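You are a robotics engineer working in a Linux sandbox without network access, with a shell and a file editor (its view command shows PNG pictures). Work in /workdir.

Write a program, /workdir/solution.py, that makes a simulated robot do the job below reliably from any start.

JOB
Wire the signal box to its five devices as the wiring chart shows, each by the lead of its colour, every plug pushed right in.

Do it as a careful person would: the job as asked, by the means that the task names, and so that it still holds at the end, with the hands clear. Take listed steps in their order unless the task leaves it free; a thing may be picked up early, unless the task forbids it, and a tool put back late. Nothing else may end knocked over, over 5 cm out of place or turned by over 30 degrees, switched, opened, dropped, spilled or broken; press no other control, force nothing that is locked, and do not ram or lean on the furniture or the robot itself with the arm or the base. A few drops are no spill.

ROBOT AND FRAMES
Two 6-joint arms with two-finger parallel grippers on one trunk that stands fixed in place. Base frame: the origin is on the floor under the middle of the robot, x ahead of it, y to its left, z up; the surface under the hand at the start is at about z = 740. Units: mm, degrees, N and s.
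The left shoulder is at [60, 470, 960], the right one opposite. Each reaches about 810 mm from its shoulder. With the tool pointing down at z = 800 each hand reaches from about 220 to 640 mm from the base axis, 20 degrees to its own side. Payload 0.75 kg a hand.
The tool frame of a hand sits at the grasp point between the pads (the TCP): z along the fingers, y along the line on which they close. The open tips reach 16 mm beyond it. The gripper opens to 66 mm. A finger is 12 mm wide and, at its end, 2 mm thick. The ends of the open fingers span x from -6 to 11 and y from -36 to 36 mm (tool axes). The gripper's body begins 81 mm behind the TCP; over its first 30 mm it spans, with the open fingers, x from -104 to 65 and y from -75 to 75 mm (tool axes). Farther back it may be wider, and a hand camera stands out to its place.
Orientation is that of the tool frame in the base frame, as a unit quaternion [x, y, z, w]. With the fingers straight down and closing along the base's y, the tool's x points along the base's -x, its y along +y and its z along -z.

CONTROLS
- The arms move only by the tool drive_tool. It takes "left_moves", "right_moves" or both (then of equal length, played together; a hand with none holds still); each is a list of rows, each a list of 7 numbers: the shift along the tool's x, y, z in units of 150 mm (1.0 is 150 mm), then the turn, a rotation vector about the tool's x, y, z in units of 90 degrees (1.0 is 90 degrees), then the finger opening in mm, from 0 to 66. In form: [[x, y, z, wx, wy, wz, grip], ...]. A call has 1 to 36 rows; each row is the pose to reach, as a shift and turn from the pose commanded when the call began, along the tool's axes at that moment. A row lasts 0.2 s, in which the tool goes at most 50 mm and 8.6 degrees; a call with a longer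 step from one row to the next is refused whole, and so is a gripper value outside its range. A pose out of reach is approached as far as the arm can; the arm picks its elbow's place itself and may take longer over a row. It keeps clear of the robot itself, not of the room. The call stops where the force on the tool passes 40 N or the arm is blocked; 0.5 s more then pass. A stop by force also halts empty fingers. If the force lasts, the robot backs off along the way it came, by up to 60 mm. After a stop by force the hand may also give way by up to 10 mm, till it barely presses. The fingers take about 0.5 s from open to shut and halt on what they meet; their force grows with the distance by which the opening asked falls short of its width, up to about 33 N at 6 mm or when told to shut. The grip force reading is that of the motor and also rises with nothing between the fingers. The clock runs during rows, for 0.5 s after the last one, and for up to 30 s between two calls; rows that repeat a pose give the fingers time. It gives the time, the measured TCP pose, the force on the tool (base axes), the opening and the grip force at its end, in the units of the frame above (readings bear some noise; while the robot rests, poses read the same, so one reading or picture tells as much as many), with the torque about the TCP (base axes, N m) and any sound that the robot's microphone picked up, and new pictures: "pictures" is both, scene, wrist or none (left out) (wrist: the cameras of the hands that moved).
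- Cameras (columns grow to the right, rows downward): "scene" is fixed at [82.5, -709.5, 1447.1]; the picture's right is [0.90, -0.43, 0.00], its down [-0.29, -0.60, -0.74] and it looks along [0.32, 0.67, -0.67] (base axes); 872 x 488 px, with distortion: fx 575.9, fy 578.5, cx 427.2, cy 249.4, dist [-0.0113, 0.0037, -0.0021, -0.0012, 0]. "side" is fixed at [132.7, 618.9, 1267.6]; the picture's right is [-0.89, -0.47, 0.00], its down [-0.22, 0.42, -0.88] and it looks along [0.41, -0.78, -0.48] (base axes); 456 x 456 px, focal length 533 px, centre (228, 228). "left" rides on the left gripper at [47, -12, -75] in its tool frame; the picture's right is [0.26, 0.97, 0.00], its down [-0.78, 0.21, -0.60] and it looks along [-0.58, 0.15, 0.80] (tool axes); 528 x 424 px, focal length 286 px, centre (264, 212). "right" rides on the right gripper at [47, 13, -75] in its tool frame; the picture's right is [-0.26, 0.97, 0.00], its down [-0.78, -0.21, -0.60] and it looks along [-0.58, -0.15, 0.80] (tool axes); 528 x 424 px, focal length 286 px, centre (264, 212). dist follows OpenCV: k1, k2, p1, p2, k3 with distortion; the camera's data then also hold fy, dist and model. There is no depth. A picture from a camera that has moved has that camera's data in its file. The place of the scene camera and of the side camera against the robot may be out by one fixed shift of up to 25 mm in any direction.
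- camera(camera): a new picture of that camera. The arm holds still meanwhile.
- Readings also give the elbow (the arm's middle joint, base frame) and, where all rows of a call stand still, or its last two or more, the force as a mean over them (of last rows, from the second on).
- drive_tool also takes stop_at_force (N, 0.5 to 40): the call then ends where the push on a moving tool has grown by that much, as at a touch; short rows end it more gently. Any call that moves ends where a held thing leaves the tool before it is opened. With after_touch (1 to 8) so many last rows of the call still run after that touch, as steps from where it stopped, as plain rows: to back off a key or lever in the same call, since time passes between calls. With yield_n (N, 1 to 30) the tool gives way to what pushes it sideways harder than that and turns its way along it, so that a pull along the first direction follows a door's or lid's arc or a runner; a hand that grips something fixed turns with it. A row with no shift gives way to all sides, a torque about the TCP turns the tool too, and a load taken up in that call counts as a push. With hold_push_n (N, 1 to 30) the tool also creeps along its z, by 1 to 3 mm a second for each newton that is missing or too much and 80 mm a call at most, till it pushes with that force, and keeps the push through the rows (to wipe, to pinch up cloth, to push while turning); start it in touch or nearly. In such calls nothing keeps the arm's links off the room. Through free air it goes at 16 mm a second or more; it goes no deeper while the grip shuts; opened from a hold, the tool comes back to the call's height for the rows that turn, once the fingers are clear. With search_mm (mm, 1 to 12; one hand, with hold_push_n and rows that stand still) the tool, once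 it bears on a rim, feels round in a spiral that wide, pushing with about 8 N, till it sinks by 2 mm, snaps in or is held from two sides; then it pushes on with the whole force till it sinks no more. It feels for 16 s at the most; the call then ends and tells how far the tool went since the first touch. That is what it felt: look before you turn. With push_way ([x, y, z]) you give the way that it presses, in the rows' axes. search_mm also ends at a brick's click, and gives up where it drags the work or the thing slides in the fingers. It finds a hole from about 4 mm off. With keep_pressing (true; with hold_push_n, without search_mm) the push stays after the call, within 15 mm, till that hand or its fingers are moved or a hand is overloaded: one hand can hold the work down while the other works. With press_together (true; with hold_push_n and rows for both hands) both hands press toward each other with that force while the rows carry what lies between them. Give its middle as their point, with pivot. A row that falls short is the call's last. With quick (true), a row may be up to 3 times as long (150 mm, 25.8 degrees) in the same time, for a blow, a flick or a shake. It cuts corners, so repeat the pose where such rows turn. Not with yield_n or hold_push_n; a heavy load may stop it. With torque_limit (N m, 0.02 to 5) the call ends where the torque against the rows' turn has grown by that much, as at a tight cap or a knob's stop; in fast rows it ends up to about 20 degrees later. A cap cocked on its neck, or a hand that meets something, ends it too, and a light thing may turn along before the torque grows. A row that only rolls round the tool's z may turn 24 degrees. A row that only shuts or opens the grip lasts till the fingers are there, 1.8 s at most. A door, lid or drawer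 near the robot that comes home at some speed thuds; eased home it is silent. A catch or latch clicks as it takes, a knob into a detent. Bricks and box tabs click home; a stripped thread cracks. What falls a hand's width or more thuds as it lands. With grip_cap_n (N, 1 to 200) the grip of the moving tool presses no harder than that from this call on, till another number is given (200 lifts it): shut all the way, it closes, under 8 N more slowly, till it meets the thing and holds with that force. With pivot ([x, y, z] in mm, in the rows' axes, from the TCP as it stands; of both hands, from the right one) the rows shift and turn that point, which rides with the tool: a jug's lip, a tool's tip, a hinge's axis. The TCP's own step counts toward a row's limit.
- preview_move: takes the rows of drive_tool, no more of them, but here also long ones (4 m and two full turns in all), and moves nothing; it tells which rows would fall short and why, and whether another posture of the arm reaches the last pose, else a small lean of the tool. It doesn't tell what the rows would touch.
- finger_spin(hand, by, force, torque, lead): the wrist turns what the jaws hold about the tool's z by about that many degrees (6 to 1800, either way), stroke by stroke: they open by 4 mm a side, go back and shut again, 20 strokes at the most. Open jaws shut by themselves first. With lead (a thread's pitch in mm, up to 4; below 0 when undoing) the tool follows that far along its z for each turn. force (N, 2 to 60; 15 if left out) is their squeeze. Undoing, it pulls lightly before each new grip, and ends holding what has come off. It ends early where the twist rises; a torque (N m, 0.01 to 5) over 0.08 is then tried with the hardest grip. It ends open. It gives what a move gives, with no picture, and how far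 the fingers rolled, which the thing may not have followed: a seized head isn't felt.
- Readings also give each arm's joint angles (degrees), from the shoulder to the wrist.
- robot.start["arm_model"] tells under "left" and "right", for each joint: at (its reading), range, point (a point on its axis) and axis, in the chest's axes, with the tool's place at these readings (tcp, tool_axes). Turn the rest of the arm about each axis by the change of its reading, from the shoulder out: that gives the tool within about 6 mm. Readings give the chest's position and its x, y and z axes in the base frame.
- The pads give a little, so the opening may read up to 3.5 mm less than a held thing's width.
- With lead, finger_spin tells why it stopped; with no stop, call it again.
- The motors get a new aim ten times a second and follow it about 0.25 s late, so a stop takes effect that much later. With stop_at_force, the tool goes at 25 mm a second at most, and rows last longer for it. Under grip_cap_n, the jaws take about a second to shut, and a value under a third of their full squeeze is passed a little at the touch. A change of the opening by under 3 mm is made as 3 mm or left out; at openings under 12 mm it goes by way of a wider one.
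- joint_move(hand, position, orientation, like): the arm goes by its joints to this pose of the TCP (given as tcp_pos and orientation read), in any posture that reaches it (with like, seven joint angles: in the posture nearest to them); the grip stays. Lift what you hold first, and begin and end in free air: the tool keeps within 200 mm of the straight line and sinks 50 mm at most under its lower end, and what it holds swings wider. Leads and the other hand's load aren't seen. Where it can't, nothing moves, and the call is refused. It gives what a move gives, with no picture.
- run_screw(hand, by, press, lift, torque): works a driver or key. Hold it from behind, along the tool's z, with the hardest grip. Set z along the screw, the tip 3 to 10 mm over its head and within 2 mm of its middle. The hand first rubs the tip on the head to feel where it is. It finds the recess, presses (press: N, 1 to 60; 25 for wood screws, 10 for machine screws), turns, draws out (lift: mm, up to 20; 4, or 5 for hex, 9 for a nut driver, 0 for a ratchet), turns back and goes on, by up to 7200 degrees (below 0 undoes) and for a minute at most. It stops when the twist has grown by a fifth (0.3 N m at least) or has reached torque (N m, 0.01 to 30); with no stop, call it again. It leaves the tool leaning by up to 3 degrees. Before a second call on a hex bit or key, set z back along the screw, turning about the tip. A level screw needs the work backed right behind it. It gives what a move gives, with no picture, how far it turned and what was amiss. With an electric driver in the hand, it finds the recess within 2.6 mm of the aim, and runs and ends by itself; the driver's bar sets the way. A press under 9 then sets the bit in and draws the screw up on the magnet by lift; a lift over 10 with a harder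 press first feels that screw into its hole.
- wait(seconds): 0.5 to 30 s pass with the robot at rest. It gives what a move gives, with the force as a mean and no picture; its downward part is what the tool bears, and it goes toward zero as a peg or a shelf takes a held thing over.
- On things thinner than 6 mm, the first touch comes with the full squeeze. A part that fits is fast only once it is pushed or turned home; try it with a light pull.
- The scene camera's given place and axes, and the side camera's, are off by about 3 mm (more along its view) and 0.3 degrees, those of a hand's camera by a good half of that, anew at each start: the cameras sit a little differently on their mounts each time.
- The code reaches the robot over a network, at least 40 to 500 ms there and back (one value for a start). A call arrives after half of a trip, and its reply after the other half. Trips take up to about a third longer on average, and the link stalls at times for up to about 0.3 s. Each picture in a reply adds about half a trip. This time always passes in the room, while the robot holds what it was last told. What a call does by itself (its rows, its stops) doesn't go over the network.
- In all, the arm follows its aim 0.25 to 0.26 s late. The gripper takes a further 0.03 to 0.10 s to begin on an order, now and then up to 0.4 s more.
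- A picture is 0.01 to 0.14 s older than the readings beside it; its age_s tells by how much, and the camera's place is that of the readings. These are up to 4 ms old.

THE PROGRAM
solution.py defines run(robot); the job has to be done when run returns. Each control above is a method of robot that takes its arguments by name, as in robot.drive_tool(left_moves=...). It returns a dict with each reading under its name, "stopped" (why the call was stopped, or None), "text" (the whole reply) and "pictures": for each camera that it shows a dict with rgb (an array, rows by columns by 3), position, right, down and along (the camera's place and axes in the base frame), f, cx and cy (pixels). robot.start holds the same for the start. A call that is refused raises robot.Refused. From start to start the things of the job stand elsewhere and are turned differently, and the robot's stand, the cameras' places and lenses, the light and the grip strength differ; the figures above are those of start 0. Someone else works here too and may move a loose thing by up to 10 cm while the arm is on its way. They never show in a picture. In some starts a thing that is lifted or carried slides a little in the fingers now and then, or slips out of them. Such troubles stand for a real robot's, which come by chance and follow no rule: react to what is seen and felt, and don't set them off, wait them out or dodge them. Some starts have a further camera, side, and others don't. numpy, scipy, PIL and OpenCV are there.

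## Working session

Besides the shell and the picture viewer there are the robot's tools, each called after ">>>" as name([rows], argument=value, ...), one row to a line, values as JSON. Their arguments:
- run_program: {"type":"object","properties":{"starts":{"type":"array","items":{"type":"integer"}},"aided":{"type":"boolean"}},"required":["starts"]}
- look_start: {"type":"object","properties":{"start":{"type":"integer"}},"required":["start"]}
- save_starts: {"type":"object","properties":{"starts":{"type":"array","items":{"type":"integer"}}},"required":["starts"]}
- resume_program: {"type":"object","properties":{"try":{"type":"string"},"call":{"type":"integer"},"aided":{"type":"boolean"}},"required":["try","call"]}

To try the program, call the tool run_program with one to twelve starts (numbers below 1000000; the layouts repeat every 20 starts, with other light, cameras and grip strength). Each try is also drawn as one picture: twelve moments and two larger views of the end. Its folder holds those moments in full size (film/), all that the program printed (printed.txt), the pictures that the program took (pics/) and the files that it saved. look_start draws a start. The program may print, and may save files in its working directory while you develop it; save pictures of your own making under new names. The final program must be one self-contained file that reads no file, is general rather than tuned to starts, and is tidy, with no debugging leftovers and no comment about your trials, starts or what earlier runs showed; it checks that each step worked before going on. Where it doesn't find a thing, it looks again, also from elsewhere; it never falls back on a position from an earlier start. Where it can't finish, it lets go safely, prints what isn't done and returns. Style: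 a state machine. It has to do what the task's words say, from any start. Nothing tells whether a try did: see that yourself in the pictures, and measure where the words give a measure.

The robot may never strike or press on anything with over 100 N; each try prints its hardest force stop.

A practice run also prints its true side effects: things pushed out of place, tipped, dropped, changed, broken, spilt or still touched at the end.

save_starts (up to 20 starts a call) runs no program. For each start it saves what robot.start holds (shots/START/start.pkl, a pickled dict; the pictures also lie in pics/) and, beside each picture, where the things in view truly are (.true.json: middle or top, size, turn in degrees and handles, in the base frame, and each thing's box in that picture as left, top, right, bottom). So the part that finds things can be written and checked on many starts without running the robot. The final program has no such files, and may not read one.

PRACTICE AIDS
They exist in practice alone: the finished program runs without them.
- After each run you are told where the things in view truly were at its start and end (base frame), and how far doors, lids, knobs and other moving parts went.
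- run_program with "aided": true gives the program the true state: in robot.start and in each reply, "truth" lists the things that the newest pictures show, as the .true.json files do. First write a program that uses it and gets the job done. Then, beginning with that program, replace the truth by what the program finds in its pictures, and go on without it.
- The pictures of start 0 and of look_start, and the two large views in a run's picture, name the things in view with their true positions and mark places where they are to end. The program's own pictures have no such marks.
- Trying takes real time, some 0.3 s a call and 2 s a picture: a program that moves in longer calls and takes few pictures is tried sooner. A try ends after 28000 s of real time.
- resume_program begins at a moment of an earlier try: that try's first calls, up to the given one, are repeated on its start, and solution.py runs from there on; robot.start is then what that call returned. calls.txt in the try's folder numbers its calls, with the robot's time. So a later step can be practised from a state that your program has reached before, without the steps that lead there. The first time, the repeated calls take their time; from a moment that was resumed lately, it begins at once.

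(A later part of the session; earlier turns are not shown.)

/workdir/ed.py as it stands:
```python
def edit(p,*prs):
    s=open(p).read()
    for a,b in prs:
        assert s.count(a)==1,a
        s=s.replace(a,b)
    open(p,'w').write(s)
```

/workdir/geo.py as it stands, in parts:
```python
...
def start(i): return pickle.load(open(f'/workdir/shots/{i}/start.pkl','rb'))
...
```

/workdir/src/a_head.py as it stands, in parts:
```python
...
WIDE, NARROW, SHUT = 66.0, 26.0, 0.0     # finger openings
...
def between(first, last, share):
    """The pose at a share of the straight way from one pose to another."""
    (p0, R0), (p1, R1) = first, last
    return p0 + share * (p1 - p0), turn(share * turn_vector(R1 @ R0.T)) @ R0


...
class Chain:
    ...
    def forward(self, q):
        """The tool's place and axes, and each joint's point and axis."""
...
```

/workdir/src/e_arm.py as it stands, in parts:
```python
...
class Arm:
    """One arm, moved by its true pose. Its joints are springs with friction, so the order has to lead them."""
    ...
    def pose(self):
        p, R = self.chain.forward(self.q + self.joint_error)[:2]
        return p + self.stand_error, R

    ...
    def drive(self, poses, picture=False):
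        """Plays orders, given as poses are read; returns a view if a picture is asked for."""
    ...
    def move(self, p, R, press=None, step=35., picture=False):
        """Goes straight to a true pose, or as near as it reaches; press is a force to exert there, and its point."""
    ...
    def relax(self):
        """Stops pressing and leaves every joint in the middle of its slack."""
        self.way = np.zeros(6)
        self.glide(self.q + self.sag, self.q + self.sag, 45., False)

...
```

```bash
cd /workdir && cat src/e_arm.py
```

```text
# ------------------------------------------------------------------ the arms

class Trouble(Exception):
    """A step did not work."""


class Arm:
    """One arm, moved by its true pose. Its joints are springs with friction, so the order has to lead them."""
    STIFFNESS = np.array([3, 4.6, 5, 1.2, 2.6, .3])     # N m for each degree of lead
    SLACK = np.array([.15, 1.2, .45, 0, 0, 0])          # the lead that friction takes up
    STRETCH = 600.0                                     # from shoulder to wrist, the elbow still a little bent
    SHORTFALL = re.compile(r'\(row (\d+):.*?short by ([\d.]+) mm and ([\d.]+) degrees')

    def __init__(self, robot, side):
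        self.robot, self.side, self.chain = robot, side, Chain(robot.start, side)
        self.errors = np.zeros(15)
        self.joint_error, self.mount_error, self.aim_error, self.stand_error = np.split(self.errors, [6, 9, 12])
        self.sag, self.way = np.array([0, -.5, 0, 0, 0, 0]), np.zeros(6)
        self.opening, self.snapped, self.fell_short = WIDE, False, False
        self.read(robot.start)
        self.order = self.chain.forward(self.q)[:2]

    def read(self, reply):
        side = self.side
        angles = np.array(reply[side + '_joint angles'])[Chain.JOINTS]
        q = self.chain.inverse(np.array(reply[side + '_tcp_pos']), from_quaternion(reply[side + '_orientation']), angles)
        self.q = angles if q is None or np.abs(q - angles).max() > 3 else q
        self.width = reply[side + '_gripper_width']
        self.snapped |= any(line.startswith('heard') and 'snap' in line for line in reply.get('text', '').split('\n'))

    def pose(self):
        p, R = self.chain.forward(self.q + self.joint_error)[:2]
        return p + self.stand_error, R

    def joints_for(self, p, R, near):
        q = self.chain.inverse(p - self.stand_error, R, near + self.joint_error)
        return None if q is None else q - self.joint_error

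    def wrist(self, p, R):
        """The wrist's place for a pose, counted from the shoulder."""
        return p - self.stand_error - 200 * R[:, 2] - self.chain.points[1]

    def reaches(self, p, R):
        """Whether it has this pose with elbow and wrist well bent."""
        wrist = self.wrist(p, R)
        if np.linalg.norm(wrist) > self.STRETCH:
            return False
        waist, heading = np.degrees([np.arctan2(wrist[1], wrist[0]), np.arctan2(-R[0, 1], R[1, 1])]) * self.chain.axes[0, 2]
        q = self.joints_for(p, R, np.array([waist, 30, 90, 0, 50, waist - heading]))
        return bool(q is not None and q[2] > 33 and q[4] > 10 and abs(q[3]) < 80
                    and (q > self.chain.range[:, 0] + 4).all() and (q < self.chain.range[:, 1] - 4).all())

    def drive(self, poses, picture=False):
        """Plays orders, given as poses are read; returns a view if a picture is asked for."""
        p0, R0 = self.order
        rows = [np.r_[R0.T @ (p - p0) / 150, turn_vector(R0.T @ R) / 90, self.opening].tolist() for p, R in poses]
        reply = self.robot.drive_tool(pictures='wrist' if picture else 'none', **{self.side + '_moves': rows})
        self.read(reply)
        shortfall = self.SHORTFALL.search(reply['text'])
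        self.order, self.fell_short = poses[-1], bool(shortfall)
        if shortfall:       # the order then stays as far into that row as the arm could follow
            row, missing = int(shortfall[1]), np.array(shortfall.groups()[1:], float)
            ends = ([(p0, R0)] + poses)[row - 1:row + 1]
            size = apart(*ends)
            self.order = between(*ends, max(0, 1 - missing @ size / max(size @ size, 1e-6)))
        if reply['stopped']:
            self.order = self.chain.forward(self.q)[:2]
            raise Trouble('the %s arm was %s' % (self.side, reply['stopped']))
        return View(self, reply['pictures'][self.side]) if picture else None

    def grip(self, opening):
        """Sets the fingers and waits until they rest."""
        self.opening, start = opening, self.width
        for _ in range(4):
            before = self.width
            self.drive([self.order] * 2)
            if abs(self.width - opening) < 2 or abs(self.width - before) < .4 < abs(self.width - start):
                break

    def move(self, p, R, press=None, step=35., picture=False):
        """Goes straight to a true pose, or as near as it reaches; press is a force to exert there, and its point."""
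        before, (p0, R0), wrist = self.q, self.pose(), self.wrist(p, R)
        p = p - wrist * max(0, 1 - self.STRETCH / np.linalg.norm(wrist))
        goal = self.joints_for(p, R, before)
        if goal is None:
            raise Trouble('a place is out of reach')
        at, _, points, axes = self.chain.forward(goal)
        J = np.radians(np.cross(axes, at - points)).T
        ending = np.linalg.lstsq(np.r_[J, axes.T], np.r_[p - p0, turn_vector(R @ R0.T)], rcond=1e-3)[0]
        self.way = np.where(np.abs(ending) > .04, np.sign(ending), self.way)
        lead = self.sag + self.SLACK * self.way
        if press:
            force, point = press
            lead = lead + np.cross(axes, at + point - p - points) @ force / 1000 / self.STIFFNESS
        view = self.glide(before + lead, goal + lead, step, picture)
        if not press and not self.fell_short:
            went = ((self.q - before) * self.way > .1)[:3]
            self.sag[:3] += .7 * went * np.clip(np.linalg.solve(J[:, :3], p - self.pose()[0]), -.8, .8)
        return view

    def glide(self, first, last, step, picture):
        """Orders a straight line between the poses of two sets of joint angles."""
        poses, start = [], self.order
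        for end, stride in ((self.chain.forward(first)[:2], 45.), (self.chain.forward(last)[:2], step)):
            distance, angle = apart(start, end)
            n = int(max(min(distance / stride, 28), angle / 8)) + 1
            poses += [between(start, end, share) for share in np.arange(1, n + 1) / n]
            start = end
        return self.drive(poses + poses[-1:] * (1 + picture), picture)

    def relax(self):
        """Stops pressing and leaves every joint in the middle of its slack."""
        self.way = np.zeros(6)
        self.glide(self.q + self.sag, self.q + self.sag, 45., False)

    def back_off(self, distance):
        """Draws the fingers back along their own direction."""
        p, R = self.pose()
        self.move(p - distance * R[:, 2], R, step=20.)
```

```bash
cd /workdir && sed -n 1,300p src/f_job.py
```

```text
# ------------------------------------------------------------------ the job

OUTLOOKS = {  # x, y, z, heading and tilt of the hand
    'left': [(400, 200, 900, 0, 10), (400, 60, 930, -15, 5), (430, 110, 860, -5, 20)],
    'right': [(400, -420, 900, 0, 10), (400, -270, 930, 15, 5), (400, -130, 890, 10, 15), (335, -140, 1010, 5, 22)]}
CHART_OUTLOOKS = [(370, -130, 1000, 15, 22), (370, -130, 1000, -5, 22), (400, -90, 1020, 25, 25), (400, -190, 1020, -10, 25)]
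RESTS = {'left': (330, 330, 1000, 0, 10), 'right': (330, -420, 1000, 0, 10)}
AIMING_TILTS = (20, 24, 13)     # at which the hand's camera sees both the held plug and its socket
TILTS = AIMING_TILTS + (30, 5, -8, -20)
ROLL = 20.0             # about the pin, toward the shoulder, for a socket that is else too far
FINGER_REACH = 18.5     # of the closed tips below the grasp point
HAND_CORNERS = np.array([(x, side * y, z) for side in (-1, 1)
                         for x, y, z in ((-104, 25, -81), (65, 25, -81), (0, 75, -81), (-12, 48, -55), (-6, 16, 18))])
PROBES = np.array([(0, y, z) for y in np.linspace(-4, 4, 21) for z in np.linspace(-6, 6, 31)])
PLUG_WIDTH = 16.8       # a wider grip has the plug on edge, or a lead with it
TRIES = 24              # for each socket


def grasp_pose(plug, tilt, where=BODY):
    R = plug.axes @ hand_axes(0, tilt)
    return plug.along(where) + R[:, 2] * (FINGER_REACH - PLUG_HALF) / (R[:, 2] @ plug.axes[:, 2]), R


def outlook_pose(outlook):
    return np.array(outlook[:3], float), hand_axes(*outlook[3:])


class Job:
    """The state machine: each state does one step, checks it and returns the next state."""

    def __init__(self, robot):
        self.robot = robot
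        self.arms = [Arm(robot, 'left'), Arm(robot, 'right')]
        self.row, self.bench = Row(self.arms), Bench()
        self.wanted = {}                            # the colour for each socket
        self.seated = {}                            # the sockets that are done, with the gap last seen at each
        self.latched = set()                        # the sockets at which the plug was heard to snap in
        self.ways = {}                              # the arm, tilt and roll with which each socket is served
        self.count = Counter()
        self.grasps = []                            # each plug as it lay when it was gripped, and where
        self.arm = self.arms[0]                     # the arm at work; the other one rests
        self.plug = self.socket = None              # the task in hand
        self.keep_off = []                          # courses of leads from which the plug is to be taken away
        self.where = self.tilt = self.spot = None   # how it is gripped, and where it is to be laid
        self.held = self.hole = None                # the plug in the hand's frame; the socket's mouth

    def run(self):
        state = self.survey
        while state:
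            try:
                state = state()
            except (Trouble, self.robot.Refused, np.linalg.LinAlgError, cv2.error):
                state = self.recover if self.again('trouble', 60) else None
        self.finish()

    # ---- helpers

    def again(self, what, limit):
        """Counts a try; tells whether it is within the limit."""
        self.count[what] += 1
        return self.count[what] <= limit

    def once(self, what, socket):
        """Whether this is asked for the first time since the socket was last tried."""
        return self.again((what, socket, self.count[socket]), 1)

    def use(self, arm):
        if arm is not self.arm:
            self.arm.move(*outlook_pose(RESTS[self.arm.side]))
            self.arm = arm

    def look(self, p, R):
        self.arm.opening = WIDE
        return self.arm.move(p, R, picture=True)

    def study(self, view):
        """Improves the calibration and the knowledge of the table by a new view."""
        for old in self.row.views:
            old.shed()
        self.row.measure(view)
        self.row.adjust((1, .5))
        self.bench.note(view, self.row.face, {self.wanted[s] for s in self.open_sockets()}, [self.home(s) for s in self.wanted])
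        return view

    def open_sockets(self):
        return [s for s in self.wanted if s not in self.seated]

    def home(self, socket, roll=0):
        """The plug as it sits when right in."""
        return Plug(self.wanted[socket], self.row.socket(socket) - X * (PLUG_TIP - PIN_LENGTH), turn(X * roll))

    def tasks(self):
        """The loose plug for each open socket; a lead's ends keep their order, so that it makes no loop."""
        tasks = {}
        for colour in HUES:
            sockets = [s for s in self.open_sockets() if self.wanted[s] == colour]
            plugs = self.bench.best(colour, len(sockets))
            shifts = np.subtract.outer([p.middle[1] for p in plugs], [self.row.socket(s)[1] for s in sockets])
            tasks.update((sockets[j], plugs[i]) for i, j in zip(*linear_sum_assignment(shifts ** 2)))
        return tasks

    def arms_for(self, point):
        """Both arms, the nearer first."""
        return sorted(self.arms, key=lambda arm: abs(arm.chain.points[1, 1] - point[1]))

    def clear_of_row(self, p, R):
        """Whether the hand keeps off the housings, their knobs and the lamp's tower."""
        x, y, z = (p + HAND_CORNERS @ R.T - [self.row.face, self.row.y['LAMP'], TABLE]).T
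        return np.all((x < -3) | (x < 22) & (z > 86) | (z > np.where(np.abs(y) < 55, 163, 116)))

    def can_work(self, arm, p, R):
        """Whether the hand gets to this pose and can draw back from it."""
        return self.clear_of_row(p, R) and arm.reaches(p, R) and arm.reaches(p - 80 * R[:, 2], R)

    def tilt_for(self, arm, plugs, where=BODY, tilts=TILTS):
        """A tilt at which the arm can hold a plug in all these poses, or None."""
        return next((tilt for tilt in tilts if all(self.can_work(arm, *grasp_pose(plug, tilt, where)) for plug in plugs)), None)

    def way_for(self, plugs, socket, arms):
        """An arm, tilt and roll by which a plug in any of these poses gets to the socket, or None."""
        y = self.row.socket(socket)[1]
        for roll, arm in ((roll, arm) for roll in (0, ROLL) for arm in arms):
            side = np.sign(arm.chain.points[1, 1] - y)
            if not (roll and any(0 < side * (self.row.socket(s)[1] - y) < 60 for s in self.wanted)):
                tilt = self.tilt_for(arm, plugs + [self.home(socket, -side * roll)], tilts=AIMING_TILTS)
                if tilt:
                    return arm, tilt, -side * roll
        return None

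    def hindrance(self, plug, where):
        """How far leads and other plugs are in the way of the fingers at this hold."""
        fingers = [plug.along(where) + side * 13 * plug.axes[:, 1] for side in (-1, 1)]
        others = [other.along(along) for other in self.bench.plugs if other is not plug and other.sure
                  for along in (-15, -4, 7, 17)]
        return (max(0, plug.pinching[where] / HARMLESS - 1)
                + sum(max(0, overhang(self.home(s), plug.along(where)) - 3) for s in self.seated) / 2
                + 3 * any(np.linalg.norm(other - finger) < 10 for other in others for finger in fingers))

    def hindered(self, plug):
        return plug.crossed or self.hindrance(plug, BODY) > 0

    def cost(self, plug, where):
        """The hindrance, and more if the plug is still where it was gripped like this before."""
        failures = sum(hold == where and old.colour == plug.colour and np.linalg.norm(old.middle - plug.middle) < 20
                       for old, hold in self.grasps)
        return self.hindrance(plug, where) + failures ** 2 + 1.5 * (where != BODY)

    def holding(self):
        return self.arm.opening == SHUT and self.arm.width > (12 if self.where == BODY else .8)

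    def check_hold(self):
        if not self.holding():
            raise Trouble('the plug has slipped out')

    def steer(self, tip, force=0, **options):
        """Brings the pin's end to a place with the plug square to the row, pushing it on with a force."""
        return self.arm.move(*self.steering(tip), press=(force * X, tip) if force else None, **options)

    def laying(self, spot):
        """The hand's pose that puts the held plug into this pose."""
        R = spot.axes @ self.held.axes.T
        return spot.middle - R @ self.held.middle, R

    def steering(self, tip):
        return self.laying(Plug(self.held.colour, tip - PLUG_TIP * X, turn(X * self.ways[self.socket][2])))

    def tip(self):
        """The pin's end, counted from the socket's mouth."""
        return self.held.carried(*self.arm.pose()).along(PLUG_TIP) - self.hole

    def inserted(self):
        """Whether the held plug's pin seems nearly all the way in the socket."""
        return self.hole is not None and np.all(np.abs(self.tip() - (PIN_LENGTH + 1.5) * X) < (2.5, 2.5, 3))

    def gap(self, socket):
        """Looks how far the plug stands out of the socket; None if none is seen there."""
        arm, tilt, roll = self.ways[socket]
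        self.use(arm)
        home = self.home(socket, roll)
        p, R = grasp_pose(home, tilt)
        patch = Patch(self.study(self.look(p - 80 * R[:, 2] - 15 * X, R)), home, covered=0)
        guess = max((home.moved(np.r_[-out, np.zeros(5)]) for out in (0, 4, 8)), key=patch.score)
        plug = patch.fit(guess, (5, 1, .5, 0, 1, 3))
        own, bare, _ = patch.shares(plug)
        gap = home.middle[0] - plug.middle[0]
        return gap if own > .5 and bare < .25 and gap < PIN_LENGTH + 1 else None

    def judge(self, socket, limit):
        """Notes the socket as done if its gap is under the limit; else returns the state that pushes again, if any."""
        self.seated.pop(socket, None)
        gap = self.gap(socket)
        if gap is not None and gap < limit:
            self.seated[socket], self.count[socket, 'pushes'] = gap, 0
        elif gap is not None and self.again((socket, 'pushes'), 6):
            _, self.tilt, roll = self.ways[socket]
            self.socket, self.plug = socket, self.home(socket, roll).moved(np.r_[-max(gap, 0), np.zeros(5)])
            return self.regrasp
        return None

    def doubt_seated(self):
        """Has every seated plug pushed home again at the end, as its lead may get pulled."""
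        self.seated = dict.fromkeys(self.seated, -np.inf)

    def close_on(self, plug, rise=0):
        """Sets the fingers astride the plug, so much higher than usual, and closes them; tells whether they hold it."""
        arm, (p, R) = self.arm, grasp_pose(plug, self.tilt, self.where)
        arm.opening, p = NARROW, p + rise * Z
        for back in (45, 28, 18, 4):
            arm.move(p - back * R[:, 2], R, step=15.)
        if p[2] < TABLE + FINGER_REACH + 1:
            arm.move(p, R, press=(-4 * Z, p))
            arm.relax()
        else:
            arm.move(p, R)
        if (p - arm.pose()[0]) @ R[:, 2] < 8:
            arm.grip(SHUT)
        at, axes = arm.pose()
        middle = plug.middle + axes[:, 1] * ((at - plug.along(self.where)) @ axes[:, 1])
        self.held = Plug(plug.colour, middle, axes @ R.T @ plug.axes).within(at, axes)
        arm.snapped = False
        return self.holding() and arm.width < NARROW - 3

    # ---- states

    def survey(self):
        """Finds the box and the devices and calibrates both arms on them."""
        if not self.again('survey', 4):
            return None
        shift = (self.count['survey'] - 1) * np.array([-12, 20 * (-1) ** self.count['survey'], 10, 0, 0])
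        for arm in self.arms:
            self.use(arm)
            for outlook in OUTLOOKS[arm.side]:
                self.row.search(self.look(*outlook_pose(outlook + shift)))
        if not self.row.y:
            return self.survey
        self.row.calibrate()
        if len(self.row.y) < len(UNITS):
            for view in self.row.views:
                self.row.search(view, calibrated=True)
            self.row.calibrate()
        fitting = [sum((self.row.misses(v) < 1.5).sum() for v in self.row.views if v.arm is arm) for arm in self.arms]
        if len(self.row.y) < len(UNITS) or min(fitting) < 15:
            return self.survey
        for view in self.row.views:
            self.bench.note(view, self.row.face, set(HUES), [])
        return self.learn_wiring

    def learn_wiring(self):
        """Reads the chart, from further places if need be."""
        votes, view = {}, self.row.views[-1]
        for outlook in CHART_OUTLOOKS + [None]:
            read_chart(view, self.row.face, votes)
            wiring = wiring_from(votes)
            if wiring:
                self.wanted = {socket: colour for colour, sockets in wiring.items() for socket in sockets}
                return self.choose
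            view = outlook and self.look(*outlook_pose(outlook))
        return None

    def choose(self):
        """Picks the next socket; a plug that its lead would cover is first taken out of the way."""
        sockets = [s for s in self.open_sockets() if self.count[s] < TRIES]
        tasks = {s: plug for s, plug in self.tasks().items() if s in sockets}
        for self.socket in sockets:
            self.plug = tasks.get(self.socket)
            if self.plug and not self.plug.sure and self.once('peer', self.socket):
                return self.peer
            if not (self.plug and self.plug.sure) and self.once('search', self.socket):
                return self.search
        if not tasks:
            self.count.update({s: 2 for s in sockets})
            return self.choose if sockets else self.inspect
        sequence, done = Sequence({s: self.home(s) for s in self.wanted}, tasks, self.bench.bends), frozenset(self.seated)
        first = min(tasks, key=lambda s: sequence.after(s, done)[0] + .3 * self.count[s]
                    + .3 * self.hindered(tasks[s]) + (not tasks[s].sure))
        order = sequence.after(first, done)[1]
        self.socket, self.keep_off = first, []
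        for i, socket in enumerate(order):
            plug, stages = tasks[socket], (done | {first}, done | set(order[:i]))
            if (i and min(sequence.risk(socket, stage) for stage in stages) > sequence.risk(socket, done) + .6
                    and plug.sure and not self.hindered(plug) and not self.count[socket, 'shifts']):
                self.socket = socket
                self.keep_off = [sequence.course(colour, stage) for stage in stages
                                 for colour, pair in sequence.pairs.items() if pair & stage and colour != plug.colour]
                break
        self.plug = tasks[self.socket]
        return self.approach

    def search(self):
        """Looks for a missing plug in the sockets already tried, then over the table, from other places each time."""
        colour = self.wanted[self.socket]
        for socket in self.open_sockets():
            if socket in self.ways and self.wanted[socket] == colour and self.judge(socket, -np.inf):
                return self.regrasp
        middle = np.mean([self.row.socket(s)[1] for s in self.wanted if self.wanted[s] == colour])
        x, z, heading = [(350, 930, 0), (420, 880, 20), (300, 900, -20)][self.count[self.socket, 'searches'] % 3]
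        self.count[self.socket, 'searches'] += 1
        for y in sorted(range(-520, 300, 115), key=lambda y: abs(y - middle)):
            self.use(self.arms_for((x, y))[0])
            self.study(self.look(*outlook_pose((x, y, z, heading, 5))))
```

```bash
cd /workdir && sed -n 300,570p src/f_job.py
```

```text
            self.study(self.look(*outlook_pose((x, y, z, heading, 5))))
            if sum(p.sure for p in self.bench.best(colour, 2)) >= sum(self.wanted[s] == colour for s in self.open_sockets()):
                break
        return self.choose

    def peer(self):
        """Looks at a half hidden plug from its sides."""
        plug, arm = self.plug, self.arms_for(self.plug.middle)[0]
        for heading in (35, -35):
            aside = Plug(plug.colour, plug.middle, turn(Z * heading))
            tilt = self.tilt_for(arm, [aside], CABLE)
            if tilt:
                self.use(arm)
                p, R = grasp_pose(aside, tilt, CABLE)
                self.study(self.look(p - 95 * R[:, 2], R))
        return self.choose

    def approach(self):
        """Takes a close look at the plug, along the way that the fingers will go."""
        plug, socket, arms = self.plug, self.socket, self.arms_for(self.row.socket(self.socket))
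        way = self.way_for([plug], socket, arms)
        options = ((arm, where, self.tilt_for(arm, [plug], where)) for where in HOLDS for arm in ([way[0]] if way else arms))
        arm, where, tilt = next((option for option in options if option[2]), (None,) * 3)
        if arm is None or not self.again((socket, 'looks', self.count[socket]), 6):
            return self.tug
        self.use(arm)
        p, R = grasp_pose(plug, tilt, where)
        view = self.study(self.look(p - 85 * R[:, 2], R))
        self.bench.forget(plug)
        seen = [p for p in self.bench.plugs if p.colour == plug.colour and p.view is view
                and np.linalg.norm(p.middle - plug.middle) < 25]
        self.plug = next((p for p in seen if p.sure), None)
        if self.plug:
            return self.plan if abs(wrap(self.plug.heading - plug.heading)) < 25 else self.choose
        patch = Patch(view, plug)
        self.plug = Find(patch.fit(plug, (2, 2, 0, 0, 0, 5)), patch)
        if not self.plug.likely:
            return self.choose
        self.plug.sure = plug.sure
        self.bench.plugs = [self.plug] + [p for p in self.bench.plugs if p not in seen]
        return self.plan

    def plan(self):
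        """Decides between taking the plug to its socket and laying it at a better place first."""
        arm, plug, socket = self.arm, self.plug, self.socket
        way = self.way_for([plug], socket, [arm])
        for mate in (self.home(s) for s in self.seated if self.wanted[s] == plug.colour):
            course = np.linspace(mate.middle, mate.along(-130), 20)
            if plug.room(course) < 20 and not self.count[socket, 'shifts']:     # the fingers would catch its own lead
                self.keep_off.append(course)
        for where in sorted(HOLDS, key=lambda where: self.cost(plug, where)):
            if self.cost(plug, where) > 6 + 4 * self.count[socket, 'tugs'] or not self.tilt_for(arm, [plug], where):
                continue
            if where == BODY and way and not self.keep_off:
                self.ways[socket], self.tilt, self.where, self.spot = way, way[1], BODY, None
                return self.grasp
            for spot in self.bench.spots(plug, self.row.face, self.keep_off):
                self.tilt = self.tilt_for(arm, [spot, plug], where)
                strays = [spot.moved(np.array([0, 10, 0, 0, 0, -20]) * side) for side in (-1, 1)]
                if self.tilt and self.way_for(strays, socket, self.arms):
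                    self.where, self.spot = where, spot
                    self.count[socket] += not self.again((socket, 'shifts'), 6)
                    return self.grasp
        return self.tug

    def grasp(self):
        """Takes the plug up from the table, drawing it out first from under what hinders it."""
        arm, plug, hindered = self.arm, self.plug, self.hindered(self.plug)
        beside = plug.pinching[self.where] > HARMLESS
        self.bench.forget(plug)
        self.grasps.append((plug, self.where))
        if (not self.close_on(plug, 6 * (beside and self.where == BODY))
                or beside and arm.width > PLUG_WIDTH and self.again((self.socket, 'pinches'), 2)):
            self.count[self.socket] += 1
            return self.let_go
        if hindered and self.where != NUT:
            p, R = arm.pose()
            arm.move(p + 4 * Z, R)
            arm.move(p + 4 * Z - 35 * turn(Z * np.clip(plug.heading, -45, 45))[:, 0], R, step=10.)
        arm.back_off(70)
        self.check_hold()
        return self.carry if self.spot is None else self.lay_down

    def tug(self):
        """Drags a plug that cannot be gripped where it lies into the open by its lead."""
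        plug = self.plug
        self.bench.forget(plug)
        self.count.update([self.socket, (self.socket, 'tugs'), (self.socket, 'shifts')])
        behind = np.clip(plug.along(-70)[:2], (370, -520), (420, 280))
        self.use(self.arms_for(behind)[0])
        view = self.look(*outlook_pose((behind[0] - 30, behind[1], 900, 0, 5)))
        for piece in sorted(lead_pieces(view, plug), key=lambda piece: self.cost(piece, CABLE)):
            way = piece.along(CABLE) - plug.middle - 80 * X
            drawn = Plug(piece.colour, piece.middle + 70 * way / np.linalg.norm(way), piece.axes)
            for arm in self.arms_for(piece.middle):
                self.tilt, self.where = self.tilt_for(arm, [piece, drawn], CABLE), CABLE
                if self.tilt and self.cost(piece, CABLE) < 10 and drawn.along(CABLE)[0] > 230:
                    self.use(arm)
                    self.grasps.append((piece, CABLE))
                    p, R = grasp_pose(piece, self.tilt, CABLE)
                    arm.move(p - 85 * R[:, 2], R)
                    if self.close_on(piece):
                        arm.move(p + 10 * Z, R)
                        arm.move(p + 10 * Z + drawn.middle - piece.middle, R, step=10.)
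                    return self.let_go
        return self.choose

    def lay_down(self):
        """Lays the plug on the chosen spot."""
        p, R = self.laying(self.spot)
        for height in (65, 20, 6):
            self.arm.move(p + height * Z, R, step=25.)
        if self.arm.pose()[0][2] < p[2] + 12:       # else it already rests on another plug
            self.arm.move(p, R, press=(-2 * Z, p))
        return self.let_go

    def let_go(self):
        """Opens the fingers, rises and looks at what lies there."""
        self.arm.relax()
        self.arm.grip(NARROW)
        p, R = self.arm.pose()
        above = p + R[:, 2] * (TABLE + 130 - p[2]) / R[2, 2]
        self.arm.move((p + above) / 2, R, step=20.)
        self.study(self.look(above, R))
        return self.choose

    def carry(self):
        """Brings the plug before its socket, over the leads already plugged."""
        self.count[self.socket] += 1
        self.count['aims'] = self.count[self.socket, 'pushes'] = 0
        self.latched.discard(self.socket)
        self.doubt_seated()
        self.steer(self.row.socket(self.socket) + (-40, 0, 35), step=25.)
        self.check_hold()
        return self.aim

    def aim(self):
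        """Measures the plug in the fingers, against two backgrounds, and the socket."""
        self.count['aims'] += 1
        socket = self.row.socket(self.socket)
        if self.count['aims'] > 1:
            self.steer(socket - 26 * X, step=10.)
        aside = 12 * (-1) ** (self.count['aims'] + 1) * np.sign(self.arm.chain.points[1, 1] - socket[1])
        other = self.steer(socket + (-36, aside, 32), step=15., picture=True)
        view = self.steer(socket - 26 * X, step=15., picture=True)
        self.check_hold()
        self.row.measure(view)
        self.row.adjust((1, .5))
        self.hole = self.row.socket_seen(self.socket, view)
        view.keep_common(other)
        expected = self.held.carried(view.hand, view.hand_axes)
        patch = Patch(view, expected, covered=0)
        plug = patch.fit(expected, (3, 2, 1, 0, 2, 4))
        if self.count['aims'] > 1 or np.linalg.norm(plug.middle - expected.middle) > 3:
            plug = patch.fit(plug, (6, 2, 4, 0, 6, 4))
        square = view.hand_axes @ hand_axes(0, self.tilt).T
        plug = Plug(plug.colour, plug.along(BODY_MIDDLE) - BODY_MIDDLE * square[:, 0], square)
        patch = Patch(view, plug, covered=0)
        plug = patch.fit_held(plug, (-25, 25, 45) if self.arm.width > PLUG_WIDTH else (0,))
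        off_hold = (view.hand + view.hand_axes[:, 2] * (FINGER_REACH - PLUG_HALF) - plug.along(BODY)) @ plug.axes - 2 * Z
        if patch.shares(plug)[0] < .75 or np.abs(off_hold).max() > 9 or self.count['aims'] > 2:
            return self.put_aside
        self.held = plug.within(view.hand, view.hand_axes)
        askew = np.linalg.norm(turn_vector(plug.axes.T @ square)) > 7
        p, R = self.steering(self.hole + PIN_LENGTH * X)
        return self.put_aside if askew and not (self.arm.reaches(p, R) and self.clear_of_row(p, R)) else self.feel

    def feel(self):
        """Tries the pin at the socket; each time it meets the face, the likeliest place left comes next."""
        chance = np.exp(-((PROBES / (1, 1.3, 1.8)) ** 2).sum(1) / 2 / self.count['aims'])
        slant = X + .25 * Y * np.sign(self.arm.chain.points[1, 1] - self.hole[1])    # keeps the waist turning one way
        for _ in range(7 * self.count['aims']):
            offset = PROBES[chance.argmax()]
            for depth in (-15, -9, -4, 3):
                self.steer(self.hole + offset + depth * slant, step=6.)
            self.check_hold()
            for force in (6, 11, 12, 13, 14):
                depth = self.tip()[0]
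                self.steer(self.hole + offset + (depth + 1) * X, force)
                if self.tip()[0] > 4.4:
                    return self.push
                if force > 6 and self.tip()[0] < depth + .35:
                    break
            for place, weight in ((self.tip(), .95), (offset, .4)):
                chance *= 1 - weight * np.exp(-(np.linalg.norm((PROBES - place)[:, 1:], axis=1) / 1.3) ** 3)
        return self.aim

    def push(self):
        """Pushes the plug along its axis, harder by steps, until it snaps in, and then firmly home."""
        line = self.tip() * (Y + Z)
        try:
            for force in (12, 16, 20, 23, 26, 29):
                if not self.arm.snapped:
                    self.steer(self.hole + line + (self.tip()[0] + 1) * X, force)
            if self.arm.snapped:
                self.steer(self.hole + line + (self.tip()[0] + .5) * X, 19)
        except Trouble:
            pass
        pushes = self.count[self.socket, 'pushes']
        if not self.arm.snapped and pushes > 2:
            return self.put_aside
        return self.release if self.arm.snapped or self.inserted() or pushes or self.count['aims'] > 1 else self.aim

    def release(self):
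        """Lets go of the plug and looks whether it is right in; one that has not snapped is pushed twice more anyway."""
        if self.arm.snapped:
            self.latched.add(self.socket)
        self.arm.relax()
        self.arm.grip(NARROW)
        self.arm.back_off(45)
        pushes = self.count[self.socket, 'pushes']
        limit = -np.inf if self.socket not in self.latched and pushes < 2 else 1 if pushes else .2
        return self.judge(self.socket, limit) or self.choose

    def regrasp(self):
        """Takes a new hold on a plug that stands out of its socket."""
        self.where, self.hole = BODY, self.row.socket(self.socket)
        if not self.close_on(self.plug):
            return self.release
        self.arm.snapped = (self.socket in self.latched and self.count[self.socket, 'pushes'] == 1
                            and self.tip()[0] > PIN_LENGTH - 2)
        return self.push

    def put_aside(self):
        """Takes the plug away from the row to lay it down."""
        p, R = self.arm.pose()
        self.arm.move(p - X * max(0, p[0] - self.row.face + 70), R, step=10.)
        self.arm.move(np.r_[self.arm.pose()[0][:2], max(p[2], TABLE + 85)], R)
        for self.spot in self.bench.spots(self.held.carried(*self.arm.pose()), self.row.face):
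            if self.can_work(self.arm, *self.laying(self.spot)):
                return self.lay_down
        return self.let_go

    def recover(self):
        """Frees the hand after a step that went wrong."""
        self.doubt_seated()
        self.arm.relax()
        if not self.wanted:
            self.arm.back_off(40)
            return self.survey
        if not (self.holding() and self.held):
            return self.let_go
        return self.release if self.inserted() else self.put_aside if self.once('aside', self.socket) else self.let_go

    def inspect(self):
        """Has the doubted plugs pushed home, then looks once more at every plug."""
        if not self.again('inspect', 60):
            return None
        side = np.sign(self.arm.chain.points[1, 1])
        for socket in sorted(self.seated, key=lambda s: (self.seated[s] > -np.inf, -side * self.row.socket(s)[1])):
            state = self.judge(socket, self.seated[socket] + (.55 if self.once('check', socket) else 1))
            if socket not in self.seated:
                return state or self.choose
        return None

    def finish(self):
        """Clears the hands and tells what is not done."""
        try:
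            self.arm.grip(max(self.arm.opening, NARROW))
            self.arm.back_off(30)
            self.arm.move(*outlook_pose(RESTS[self.arm.side]))
        except (Trouble, self.robot.Refused) as trouble:
            print('The hand could not go back to its rest: %s' % trouble)
        if not self.wanted:
            print('Not done: nothing is wired, as the box, the devices or the chart could not be made out.')
        for socket in self.open_sockets():
            print('Not done: the %s lead is not plugged into %s.' % (self.wanted[socket], socket))


def run(robot):
    Job(robot).run()
```

```bash
cd /workdir && ls runs | tail -30; d=$(ls -d runs/*start1028* | head -1); echo $d; ls $d; sed -n 250,262p $d/calls.txt | cut -c1-420; cat log.py dev.py | head -120
```

```text
028_start310
028_start311
029_start1010
029_start1011
029_start1012
029_start1013
029_start1014
029_start1015
029_start1016
029_start1017
029_start1018
029_start1019
030_start1020
030_start1021
030_start1022
030_start1023
030_start1024
030_start1025
030_start1026
030_start1027
030_start1028
030_start1029
031_start1019
031_start1028
032_start1028
033_start1028
034_start1028
035_start1028
036_start1028
037_start1028
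runs/030_start1028
calls.txt
film
film.png
pics
printed.txt
solution.py
250 474.8 s drive_tool
251 476.3 s drive_tool
252 477.8 s drive_tool
253 479.3 s drive_tool
254 480.7 s drive_tool
255 482.2 s drive_tool
256 484.3 s drive_tool
257 485.8 s drive_tool
258 487.9 s drive_tool
259 490.1 s drive_tool
260 492.5 s drive_tool
261 495.4 s drive_tool
262 497.4 s drive_tool
import pickle
class Log:
    def __init__(s,robot):
        s.r=robot; s.start=robot.start; s.Refused=robot.Refused; s.n=0; s.f=open('log.pkl','wb'); s._w('start',{},robot.start)
    def _w(s,name,kw,r):
        s.last=r; pickle.dump((name,kw,r),s.f); s.f.flush(); s.n+=1
    def __getattr__(s,name):
        def call(**kw):
            r=getattr(s.r,name)(**kw); s._w(name,kw,r); return r
        return call


# ---- development tracing
import time as _time, traceback as _tb, builtins as _b
np.set_printoptions(precision=1, suppress=True, linewidth=200, sign=' ')
TRACE = []
_out = open('states.txt', 'w')
def say(*a): _b.print(*a, file=_out); _out.flush()
def _force(a): return np.array(a.robot.last[a.side + '_ft_force'])
def _wrap_state(name):
    f = getattr(Job, name)
    def g(self, *a):
        n0, t0 = self.robot.n, _time.process_time()
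        try:
            r = f(self, *a)
        except Exception as e:
            say('%3d %s TROUBLE %r' % (self.robot.n - 1, name, e))
            if not isinstance(e, Trouble): print(_tb.format_exc())
            raise
        a = self.arm; x = ''; nxt = r and r.__name__
        if name == 'survey': x = '%s %s' % (self.row.face, [(p.colour[0], *np.int32(p.middle[:2]).tolist(), int(p.heading), int(p.sure)) for p in self.bench.plugs])
        if name == 'learn_wiring': x = str(self.wanted)
        if name in ('choose', 'approach') and self.plug and nxt in ('approach', 'plan', 'peer'): x = '%s->%s %s %.0f own %.2f%s%s%s pinch %s' % (self.plug.colour, self.socket, np.int32(self.plug.middle[:2]), self.plug.heading, self.plug.own, '' if self.plug.sure else ' UNSURE', ' CROSSED' * bool(self.plug.crossed), ' AHEAD' * bool(self.keep_off), np.int32(np.array(list(self.plug.pinching.values())) * 100))
        if nxt == 'search': x = self.socket
        if name == 'tug' and nxt == 'let_go': x = 'at %s w %.1f' % (self.grasps[-1][0].along(CABLE), a.width)
        if name == 'plan' and nxt == 'grasp': x = 'tilt %s where %s ' % (self.tilt, self.where) + ('spot %s %.0f' % (self.spot.middle[:2], self.spot.heading) if self.spot else 'roll %s' % self.ways.get(self.socket, [0] * 3)[2])
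        if name in ('grasp', 'regrasp'): x = 'w %.1f' % a.width
        if name == 'aim': x = 'hole %s held %s %s' % ((self.hole - self.row.socket(self.socket))[1:], self.held.middle, turn_vector(hand_axes(0, self.tilt) @ self.held.axes))
        if name in ('feel', 'push'): x = 'tip %s F %s snap %s' % (self.tip(), _force(a), a.snapped)
        say('%3d %s %-8s %2dc %4.1fs > %s  %s' % (self.robot.n - 1, a.side[0], name, self.robot.n - n0, _time.process_time() - t0, nxt, x))
        return r
    g.__name__ = name
    setattr(Job, name, g)
for _n in 'survey learn_wiring choose search peer approach plan grasp tug lay_down let_go carry aim feel push release regrasp put_aside recover inspect'.split():
    _wrap_state(_n)
_gap = Job.gap
def _g(self, s):
    r = _gap(self, s); say('      gap', s, r if r is None else round(r, 1)); return r
Job.gap = _g
_move = Arm.move
def _m(self, p, R, press=None, step=35., picture=False):
    p0 = self.pose()[0]
    r = _move(self, p, R, press, step, picture); at, Ra = self.pose()
    TRACE.append(dict(n=self.robot.n - 1, side=self.side, p0=p0, p=p, e=at - p, er=turn_vector(Ra @ R.T), F=_force(self), press=press and press[0], way=self.way.copy(), sag=self.sag.copy(), q=self.q, snap=self.snapped, w=self.width,
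                      tip=JOB.tip() if JOB.held is not None and JOB.hole is not None else None, socket=JOB.socket, errors=self.errors.copy(), face=JOB.row.face, ys=dict(JOB.row.y)))
    return r
Arm.move = _m
def run(robot):
    global JOB
    JOB = Job(Log(robot))
    try: JOB.run()
    finally:
        pickle.dump(TRACE, open('trace.pkl', 'wb')); say('END', sorted(JOB.seated)); print('END', len(JOB.seated), JOB.robot.n, 'calls')
```

```bash
cd /workdir && cat src/a_head.py
```

```text
"""Wires the signal box to its five devices as the wiring chart shows.

The hand cameras find the box, the devices, the chart and the plugs. The lettering and sockets of
the bolted row also serve to calibrate both arms, whose readings are degrees off. Units: mm, degrees, N.
"""
import re
from collections import Counter
from functools import lru_cache

import cv2
import numpy as np
from scipy.optimize import linear_sum_assignment, minimize

X, Y, Z = np.eye(3)
TABLE = 740.0
HUES = {'red': 358, 'orange': 29, 'yellow': 48, 'green': 148, 'blue': 222}
DEVICES = ('DOOR', 'CHUCK', 'AIR', 'LAMP', 'STOP')
PORTS = ('1', '2', '3', '4', '5')
WIDE, NARROW, SHUT = 66.0, 26.0, 0.0     # finger openings


# ------------------------------------------------------------------ geometry

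def turn(vector):
    """Rotation matrix of a rotation vector."""
    return cv2.Rodrigues(np.radians(np.asarray(vector, float)))[0]


def turn_vector(matrix):
    return np.degrees(cv2.Rodrigues(matrix)[0].ravel())


def from_quaternion(quaternion):
    v, w = np.array(quaternion[:3], float), quaternion[3]
    size = max(np.linalg.norm(v), 1e-9)
    return turn(v / size * 2 * np.degrees(np.arctan2(size, w)))


def nearest_rotation(matrix):
    u, _, vt = np.linalg.svd(matrix)
    return u @ vt


def wrap(angle):
    return (angle + 180) % 360 - 180


def apart(first, last):
    """The distance and the angle between two poses."""
    return np.linalg.norm([last[0] - first[0], turn_vector(last[1] @ first[1].T)], axis=1)


def between(first, last, share):
    """The pose at a share of the straight way from one pose to another."""
    (p0, R0), (p1, R1) = first, last
    return p0 + share * (p1 - p0), turn(share * turn_vector(R1 @ R0.T)) @ R0


def hand_axes(heading, tilt):
    """Tool axes with the fingers down, their tips swung forward along the heading by the tilt."""
    return turn(Z * heading) @ turn(Y * (180 - tilt))


class Chain:
    """Kinematics of one arm."""
    JOINTS = [0, 1, 3, 4, 5, 6]

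    def __init__(self, start, side):
        model, chest = start['arm_model'][side], np.array(start['chest position'])
        axes = np.array(model['axis'])[self.JOINTS]
        self.axes = axes / np.linalg.norm(axes, axis=1, keepdims=True)
        self.points = np.array(model['point'])[self.JOINTS] + chest
        self.at = np.array(model['at'])[self.JOINTS]
        self.range = np.array(model['range'])[self.JOINTS]
        self.tcp = np.array(model['tcp']) + chest
        self.tool = nearest_rotation(np.array(model['tool_axes']).T)

    def forward(self, q):
        """The tool's place and axes, and each joint's point and axis."""
        R, t, points, axes = np.eye(3), np.zeros(3), np.empty((6, 3)), np.empty((6, 3))
        for i in range(6):
            points[i], axes[i] = R @ self.points[i] + t, R @ self.axes[i]
            R = R @ turn(self.axes[i] * (q[i] - self.at[i]))
            t = points[i] - R @ self.points[i]
        return R @ self.tcp + t, R @ self.tool, points, axes

    def inverse(self, p, R, q):
        """The joint angles near q that give this pose, or None."""
        q = np.array(q, float)
        for _ in range(60):
            at, axes_now, points, axes = self.forward(q)
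            error = np.r_[p - at, 3 * turn_vector(R @ axes_now.T)]
            if np.abs(error).max() < .01:
                return q
            J = np.r_[np.radians(np.cross(axes, at - points)).T, 3 * axes.T]
            step = np.linalg.solve(J.T @ J + 1e-3 * np.eye(6), J.T @ error)
            q += step * min(1, 12 / np.abs(step).max())
        return None


# ------------------------------------------------------------------ pictures

class View:
    """One picture of a hand camera, placed by the arm's calibration."""

    def __init__(self, arm, picture):
        self.arm, self.q, rgb = arm, arm.q.copy(), picture['rgb'].astype(np.float32)
        self.gray, self.value = cv2.cvtColor(rgb, cv2.COLOR_RGB2GRAY), rgb.max(2)
        self.f, self.centre = picture['f'], np.array([picture['cx'], picture['cy']]) - .5
        p, R = arm.chain.forward(self.q)[:2]
        self.mount_axes = R.T @ nearest_rotation(np.array([picture[k] for k in ('right', 'down', 'along')]).T)
        self.mount = R.T @ (np.array(picture['position']) - p)
        self.sightings = []
        self.place()
        self.split_colours(rgb)

    def place(self):
        arm = self.arm
        p, self.hand_axes, points, self.joint_axes = arm.chain.forward(self.q + arm.joint_error)
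        self.hand, self.joint_points = p + arm.stand_error, points + arm.stand_error
        self.t = self.hand + self.hand_axes @ (self.mount + arm.mount_error)
        self.R = self.hand_axes @ self.mount_axes @ turn(arm.aim_error)

    def project(self, points):
        d = (np.asarray(points) - self.t) @ self.R
        return self.f * d[..., :2] / np.maximum(d[..., 2:], 1) + self.centre

    def sees(self, point, margin=8):
        u, v = self.project(point)
        h, w = self.gray.shape
        return (point - self.t) @ self.R[:, 2] > 20 and margin < u < w - margin and margin < v < h - margin

    def flatten(self, image, middle, right, down, width, height):
        """The image as it lies on a plane; right and down are the steps of one pixel there."""
        corner = middle - right * (width - 1) / 2 - down * (height - 1) / 2
        K = np.array([[self.f, 0, self.centre[0]], [0, self.f, self.centre[1]], [0, 0, 1]])
        H = K @ self.R.T @ np.c_[right, down, corner - self.t]
        flat = cv2.warpPerspective(image, H, (width, height), flags=cv2.INTER_LINEAR | cv2.WARP_INVERSE_MAP)
        flat[H[2, 0] * np.arange(width) + H[2, 1] * np.arange(height)[:, None] + H[2, 2] < 10] = 0
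        return flat

    def split_colours(self, rgb):
        """Sets how far each pixel is of each lead's colour, and how far it is dark like the fingers."""
        low = rgb[:rgb.shape[0] // 3].reshape(-1, 3)[::7]
        plain = low[(low.min(1) > .5 * low.max(1)) & (low.max(1) > .6 * np.percentile(low.max(1), 85))]
        table = np.median(plain if len(plain) > 50 else low, axis=0)
        hue, saturation, value = cv2.split(cv2.cvtColor(rgb / np.maximum(table, 1), cv2.COLOR_RGB2HSV))
        hue -= 7 * np.clip((rgb[..., 0] - 240) / 12, 0, 1)     # where red is overexposed, orange looks yellow
        strong = np.clip((saturation - .22) / .26, 0, 1) * np.clip((saturation * value - .05) / .06, 0, 1)
        off = np.array([np.abs(wrap(hue - h)) for h in HUES.values()])
        nearest = np.where(off.min(0) < 35, off.argmin(0), -1)
        self.tint = {name: strong * (nearest == i) for i, name in enumerate(HUES)}
        self.coloured, self.chroma = sum(self.tint.values()), saturation * value
        self.dark = np.clip((.42 - value) / .12, 0, 1) * (1 - self.coloured)

    def keep_common(self, other):
        """Keeps only colour that another view has at the same pixels: that of a thing in the fingers."""
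        self.tint = {name: np.minimum(tint, other.tint[name]) for name, tint in self.tint.items()}

    def shed(self):
        """Frees the picture's memory; the pose and the sightings stay."""
        self.gray = self.value = self.tint = self.coloured = self.chroma = self.dark = None
```

```bash
cd /workdir && for d in runs/03[1-7]_start1028; do echo "== $d"; ls $d; cat $d/printed.txt | cut -c1-400 | head -30; done; echo; cat runs/037_start1028/solution.py
```

```text
== runs/031_start1028
calls.txt
film
film.png
log.pkl
pics
printed.txt
solution.py
states.txt
trace.pkl
END 10 522 calls
== runs/032_start1028
calls.txt
film
film.png
printed.txt
solution.py
time: 484.3
left_tcp_pos: [331.0, 334.9, 1003.7]
left_orientation: [0.004, 0.995, 0.0, 0.095]
left_ft_force: [-0.2, -0.1, -0.2]
left_mean force: [0.13, -0.05, 0.07]
left_wrist_torque: [0.01, -0.02, 0.03]
left_gripper_width: 65.9
left_gripper_force: 0.1
left_joint angles: [30.0, -15.6, 0.0, 118.1, -5.7, 68.2, 31.1]
left_elbow: [40.0, 481.9, 1265.0]
right_tcp_pos: [470.6, -11.0, 782.8]
right_orientation: [0.01, 0.994, 0.022, 0.109]
right_ft_force: [-1.8, -1.5, -2.2]
right_mean force: [3.25, 3.21, -1.72]
right_wrist_torque: [0.12, -0.17, 0.0]
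right_gripper_width: 14.9
right_gripper_force: 33.1
right_joint angles: [50.8, 60.9, 0.0, 43.7, -8.9, 65.8, 54.9]
right_elbow: [243.9, -244.0, 1053.9]
right joints allow a turn about the tool's z of: [120.0, -230.0]
chest position: [-0.0, -0.2, 960.0]
chest axes: [[1.0, 0.0, 0.0], [0.0, 1.0, 0.0], [0.0, 0.0, 1.0]]
[('green plug', [393.0, 76.0, 748.0], -79.0), ('green plug', [479.0, -12.0, 770.0], -87.0)]
== runs/033_start1028
calls.txt
film
film.png
printed.txt
solution.py
['time: 476.3', 'right_tcp_pos: [519.2, -40.4, 795.8]', 'right_orientation: [0.041, 0.988, 0.019, 0.149]', 'right_ft_force: [-26.4, -11.9, 0.0]', 'right_wrist_torque: [0.09, 0.2, 0.01]', 'right_gripper_width: 14.9', 'right_gripper_force: 33.0', 'right_joint angles: [46.7, 60.8, 0.0, 42.2, -12.7, 64.4, 55.7]', 'right_elbow: [258.9, -258.0, 1054.0]', "right joints allow a turn about the tool's z of:
== runs/034_start1028
calls.txt
film
film.png
printed.txt
solution.py
['time: 477.8', 'right_tcp_pos: [519.9, -40.4, 795.7]', 'right_orientation: [0.041, 0.988, 0.018, 0.148]', 'right_ft_force: [-31.3, -12.0, -0.5]', 'right_wrist_torque: [-0.04, 0.21, 0.01]', 'right_gripper_width: 14.9', 'right_gripper_force: 33.0', 'right_joint angles: [46.7, 61.2, 0.0, 41.5, -12.6, 64.9, 55.5]', 'right_elbow: [259.9, -258.0, 1052.0]', "right joints allow a turn about the tool's z 
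== runs/035_start1028
calls.txt
film
film.png
printed.txt
solution.py
['time: 482.2', 'right_tcp_pos: [520.6, -40.6, 795.7]', 'right_orientation: [0.039, 0.988, 0.019, 0.149]', 'right_ft_force: [-37.6, -12.6, -0.9]', 'right_wrist_torque: [-0.03, 0.5, -0.09]', 'right_gripper_width: 14.9', 'right_gripper_force: 33.0', 'right_joint angles: [46.6, 61.2, 0.0, 41.5, -12.6, 64.8, 55.2]', 'right_elbow: [259.9, -258.0, 1052.0]', "right joints allow a turn about the tool's z 
== runs/036_start1028
calls.txt
film
film.png
printed.txt
solution.py
None ['stopped', 'text', 'time', 'right_tcp_pos', 'right_orientation', 'right_ft_force', 'right_mean force', 'right_wrist_torque', 'right_gripper_width', 'right_gripper_force', 'right_joint angles', 'right_elbow', "right joints allow a turn about the tool's z of", 'chest position', 'chest axes', 'pictures', 'arm_model']
['time: 484.3', "right joints allow a turn about the tool's z of: [120.0, -230.0]"]
['time: 485.6', 'right_tcp_pos: [470.7, -10.9, 783.2]', 'right_orientation: [0.01, 0.994, 0.022, 0.109]', 'right_ft_force: [-1.7, -1.3, -1.3]', 'right_mean force: [-1.45, -1.77, -1.82]', 'right_wrist_torque: [0.12, -0.13, -0.01]', 'right_gripper_width: 14.9', 'right_gripper_force: 32.7', 'right_joint angles: [50.8, 60.9, 0.0, 43.7, -8.9, 65.8, 54.9]', 'right_elbow: [243.9, -244.0, 1053.9]', "right
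== runs/037_start1028
calls.txt
film
film.png
printed.txt
solution.py
483.7 None [521.0, -40.2, 796.0] [-5.1, -6.5, -2.7] [-5.85, -6.25, -1.86] []
484.8 None [521.0, -40.2, 796.0] [-4.8, -6.8, -2.6] [-5.17, -6.49, -2.97] []
485.9 None [521.0, -40.2, 796.0] [-5.3, -4.8, -2.3] [-4.83, -6.04, -2.6] []
486.9 None [521.0, -40.2, 796.0] [-5.5, -5.5, -1.1] [-4.67, -5.25, -2.27] []

def run(robot):
    for k in range(4):
        r = robot.drive_tool(right_moves=[[0,0,0,0,0,0,0]], pictures='none')
        print(r['time'], r['stopped'], r['right_tcp_pos'], r['right_ft_force'], r.get('right_mean force'), [l for l in r['text'].split('\n') if not l.startswith(('left','chest','right','time'))])
```

```bash
cd /workdir && cp -r src old/src_ctx10a && python - <<'EOF'
from ed import edit
edit('src/e_arm.py',
("""    SHORTFALL = re""", """    FORCE_LIMIT = 40.0                                  # at which the robot stops and drops the lead
    SHORTFALL = re"""),
("""        self.width = reply[side + '_gripper_width']
""", """        self.width, self.force = reply[side + '_gripper_width'], np.linalg.norm(reply[side + '_ft_force'])
"""),
("""        return self.drive(poses + poses[-1:] * (1 + picture), picture)
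""", """        view = self.drive(poses + poses[-1:] * (1 + picture), picture)
        if self.force > self.FORCE_LIMIT - 3:
            self.ease()
        return view

    def ease(self):
        \"\"\"Takes back a tenth of the lead; if the push is gone then, the robot has dropped the lead between the calls.\"\"\"
        here, order = self.chain.forward(self.q)[:2], self.order
        self.drive([between(order, here, .1)])
        if self.force < self.FORCE_LIMIT / 2:
            self.order = between(here, order, -.1)
"""))
EOF
cat > /tmp/probe_tail.py <<'EOF'

def run(robot):
    np.set_printoptions(precision=1, suppress=True)
    a = Arm(robot, 'right'); a.opening = SHUT
    F = -np.array(robot.start['right_ft_force'])
    at, R, points, axes = a.chain.forward(a.q)
    lead = np.cross(axes, at - points) @ F / 1000 / a.STIFFNESS
    a.order = a.chain.forward(a.q + lead)[:2]
    def show(t): print(t, 'pos', a.pose()[0], 'order', a.order[0], 'F %.1f' % a.force)
    show('begin')
    a.ease(); show('eased')
    a.relax(); show('relaxed')
    p, R = a.pose()
    a.move(p - 25 * X, R, step=10.); show('back 25')
    print('miss', a.pose()[0] - (p - 25 * X))
EOF
cat src/a_head.py src/e_arm.py /tmp/probe_tail.py > solution.py; python -m py_compile solution.py && echo ok
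```

```text
ok
```

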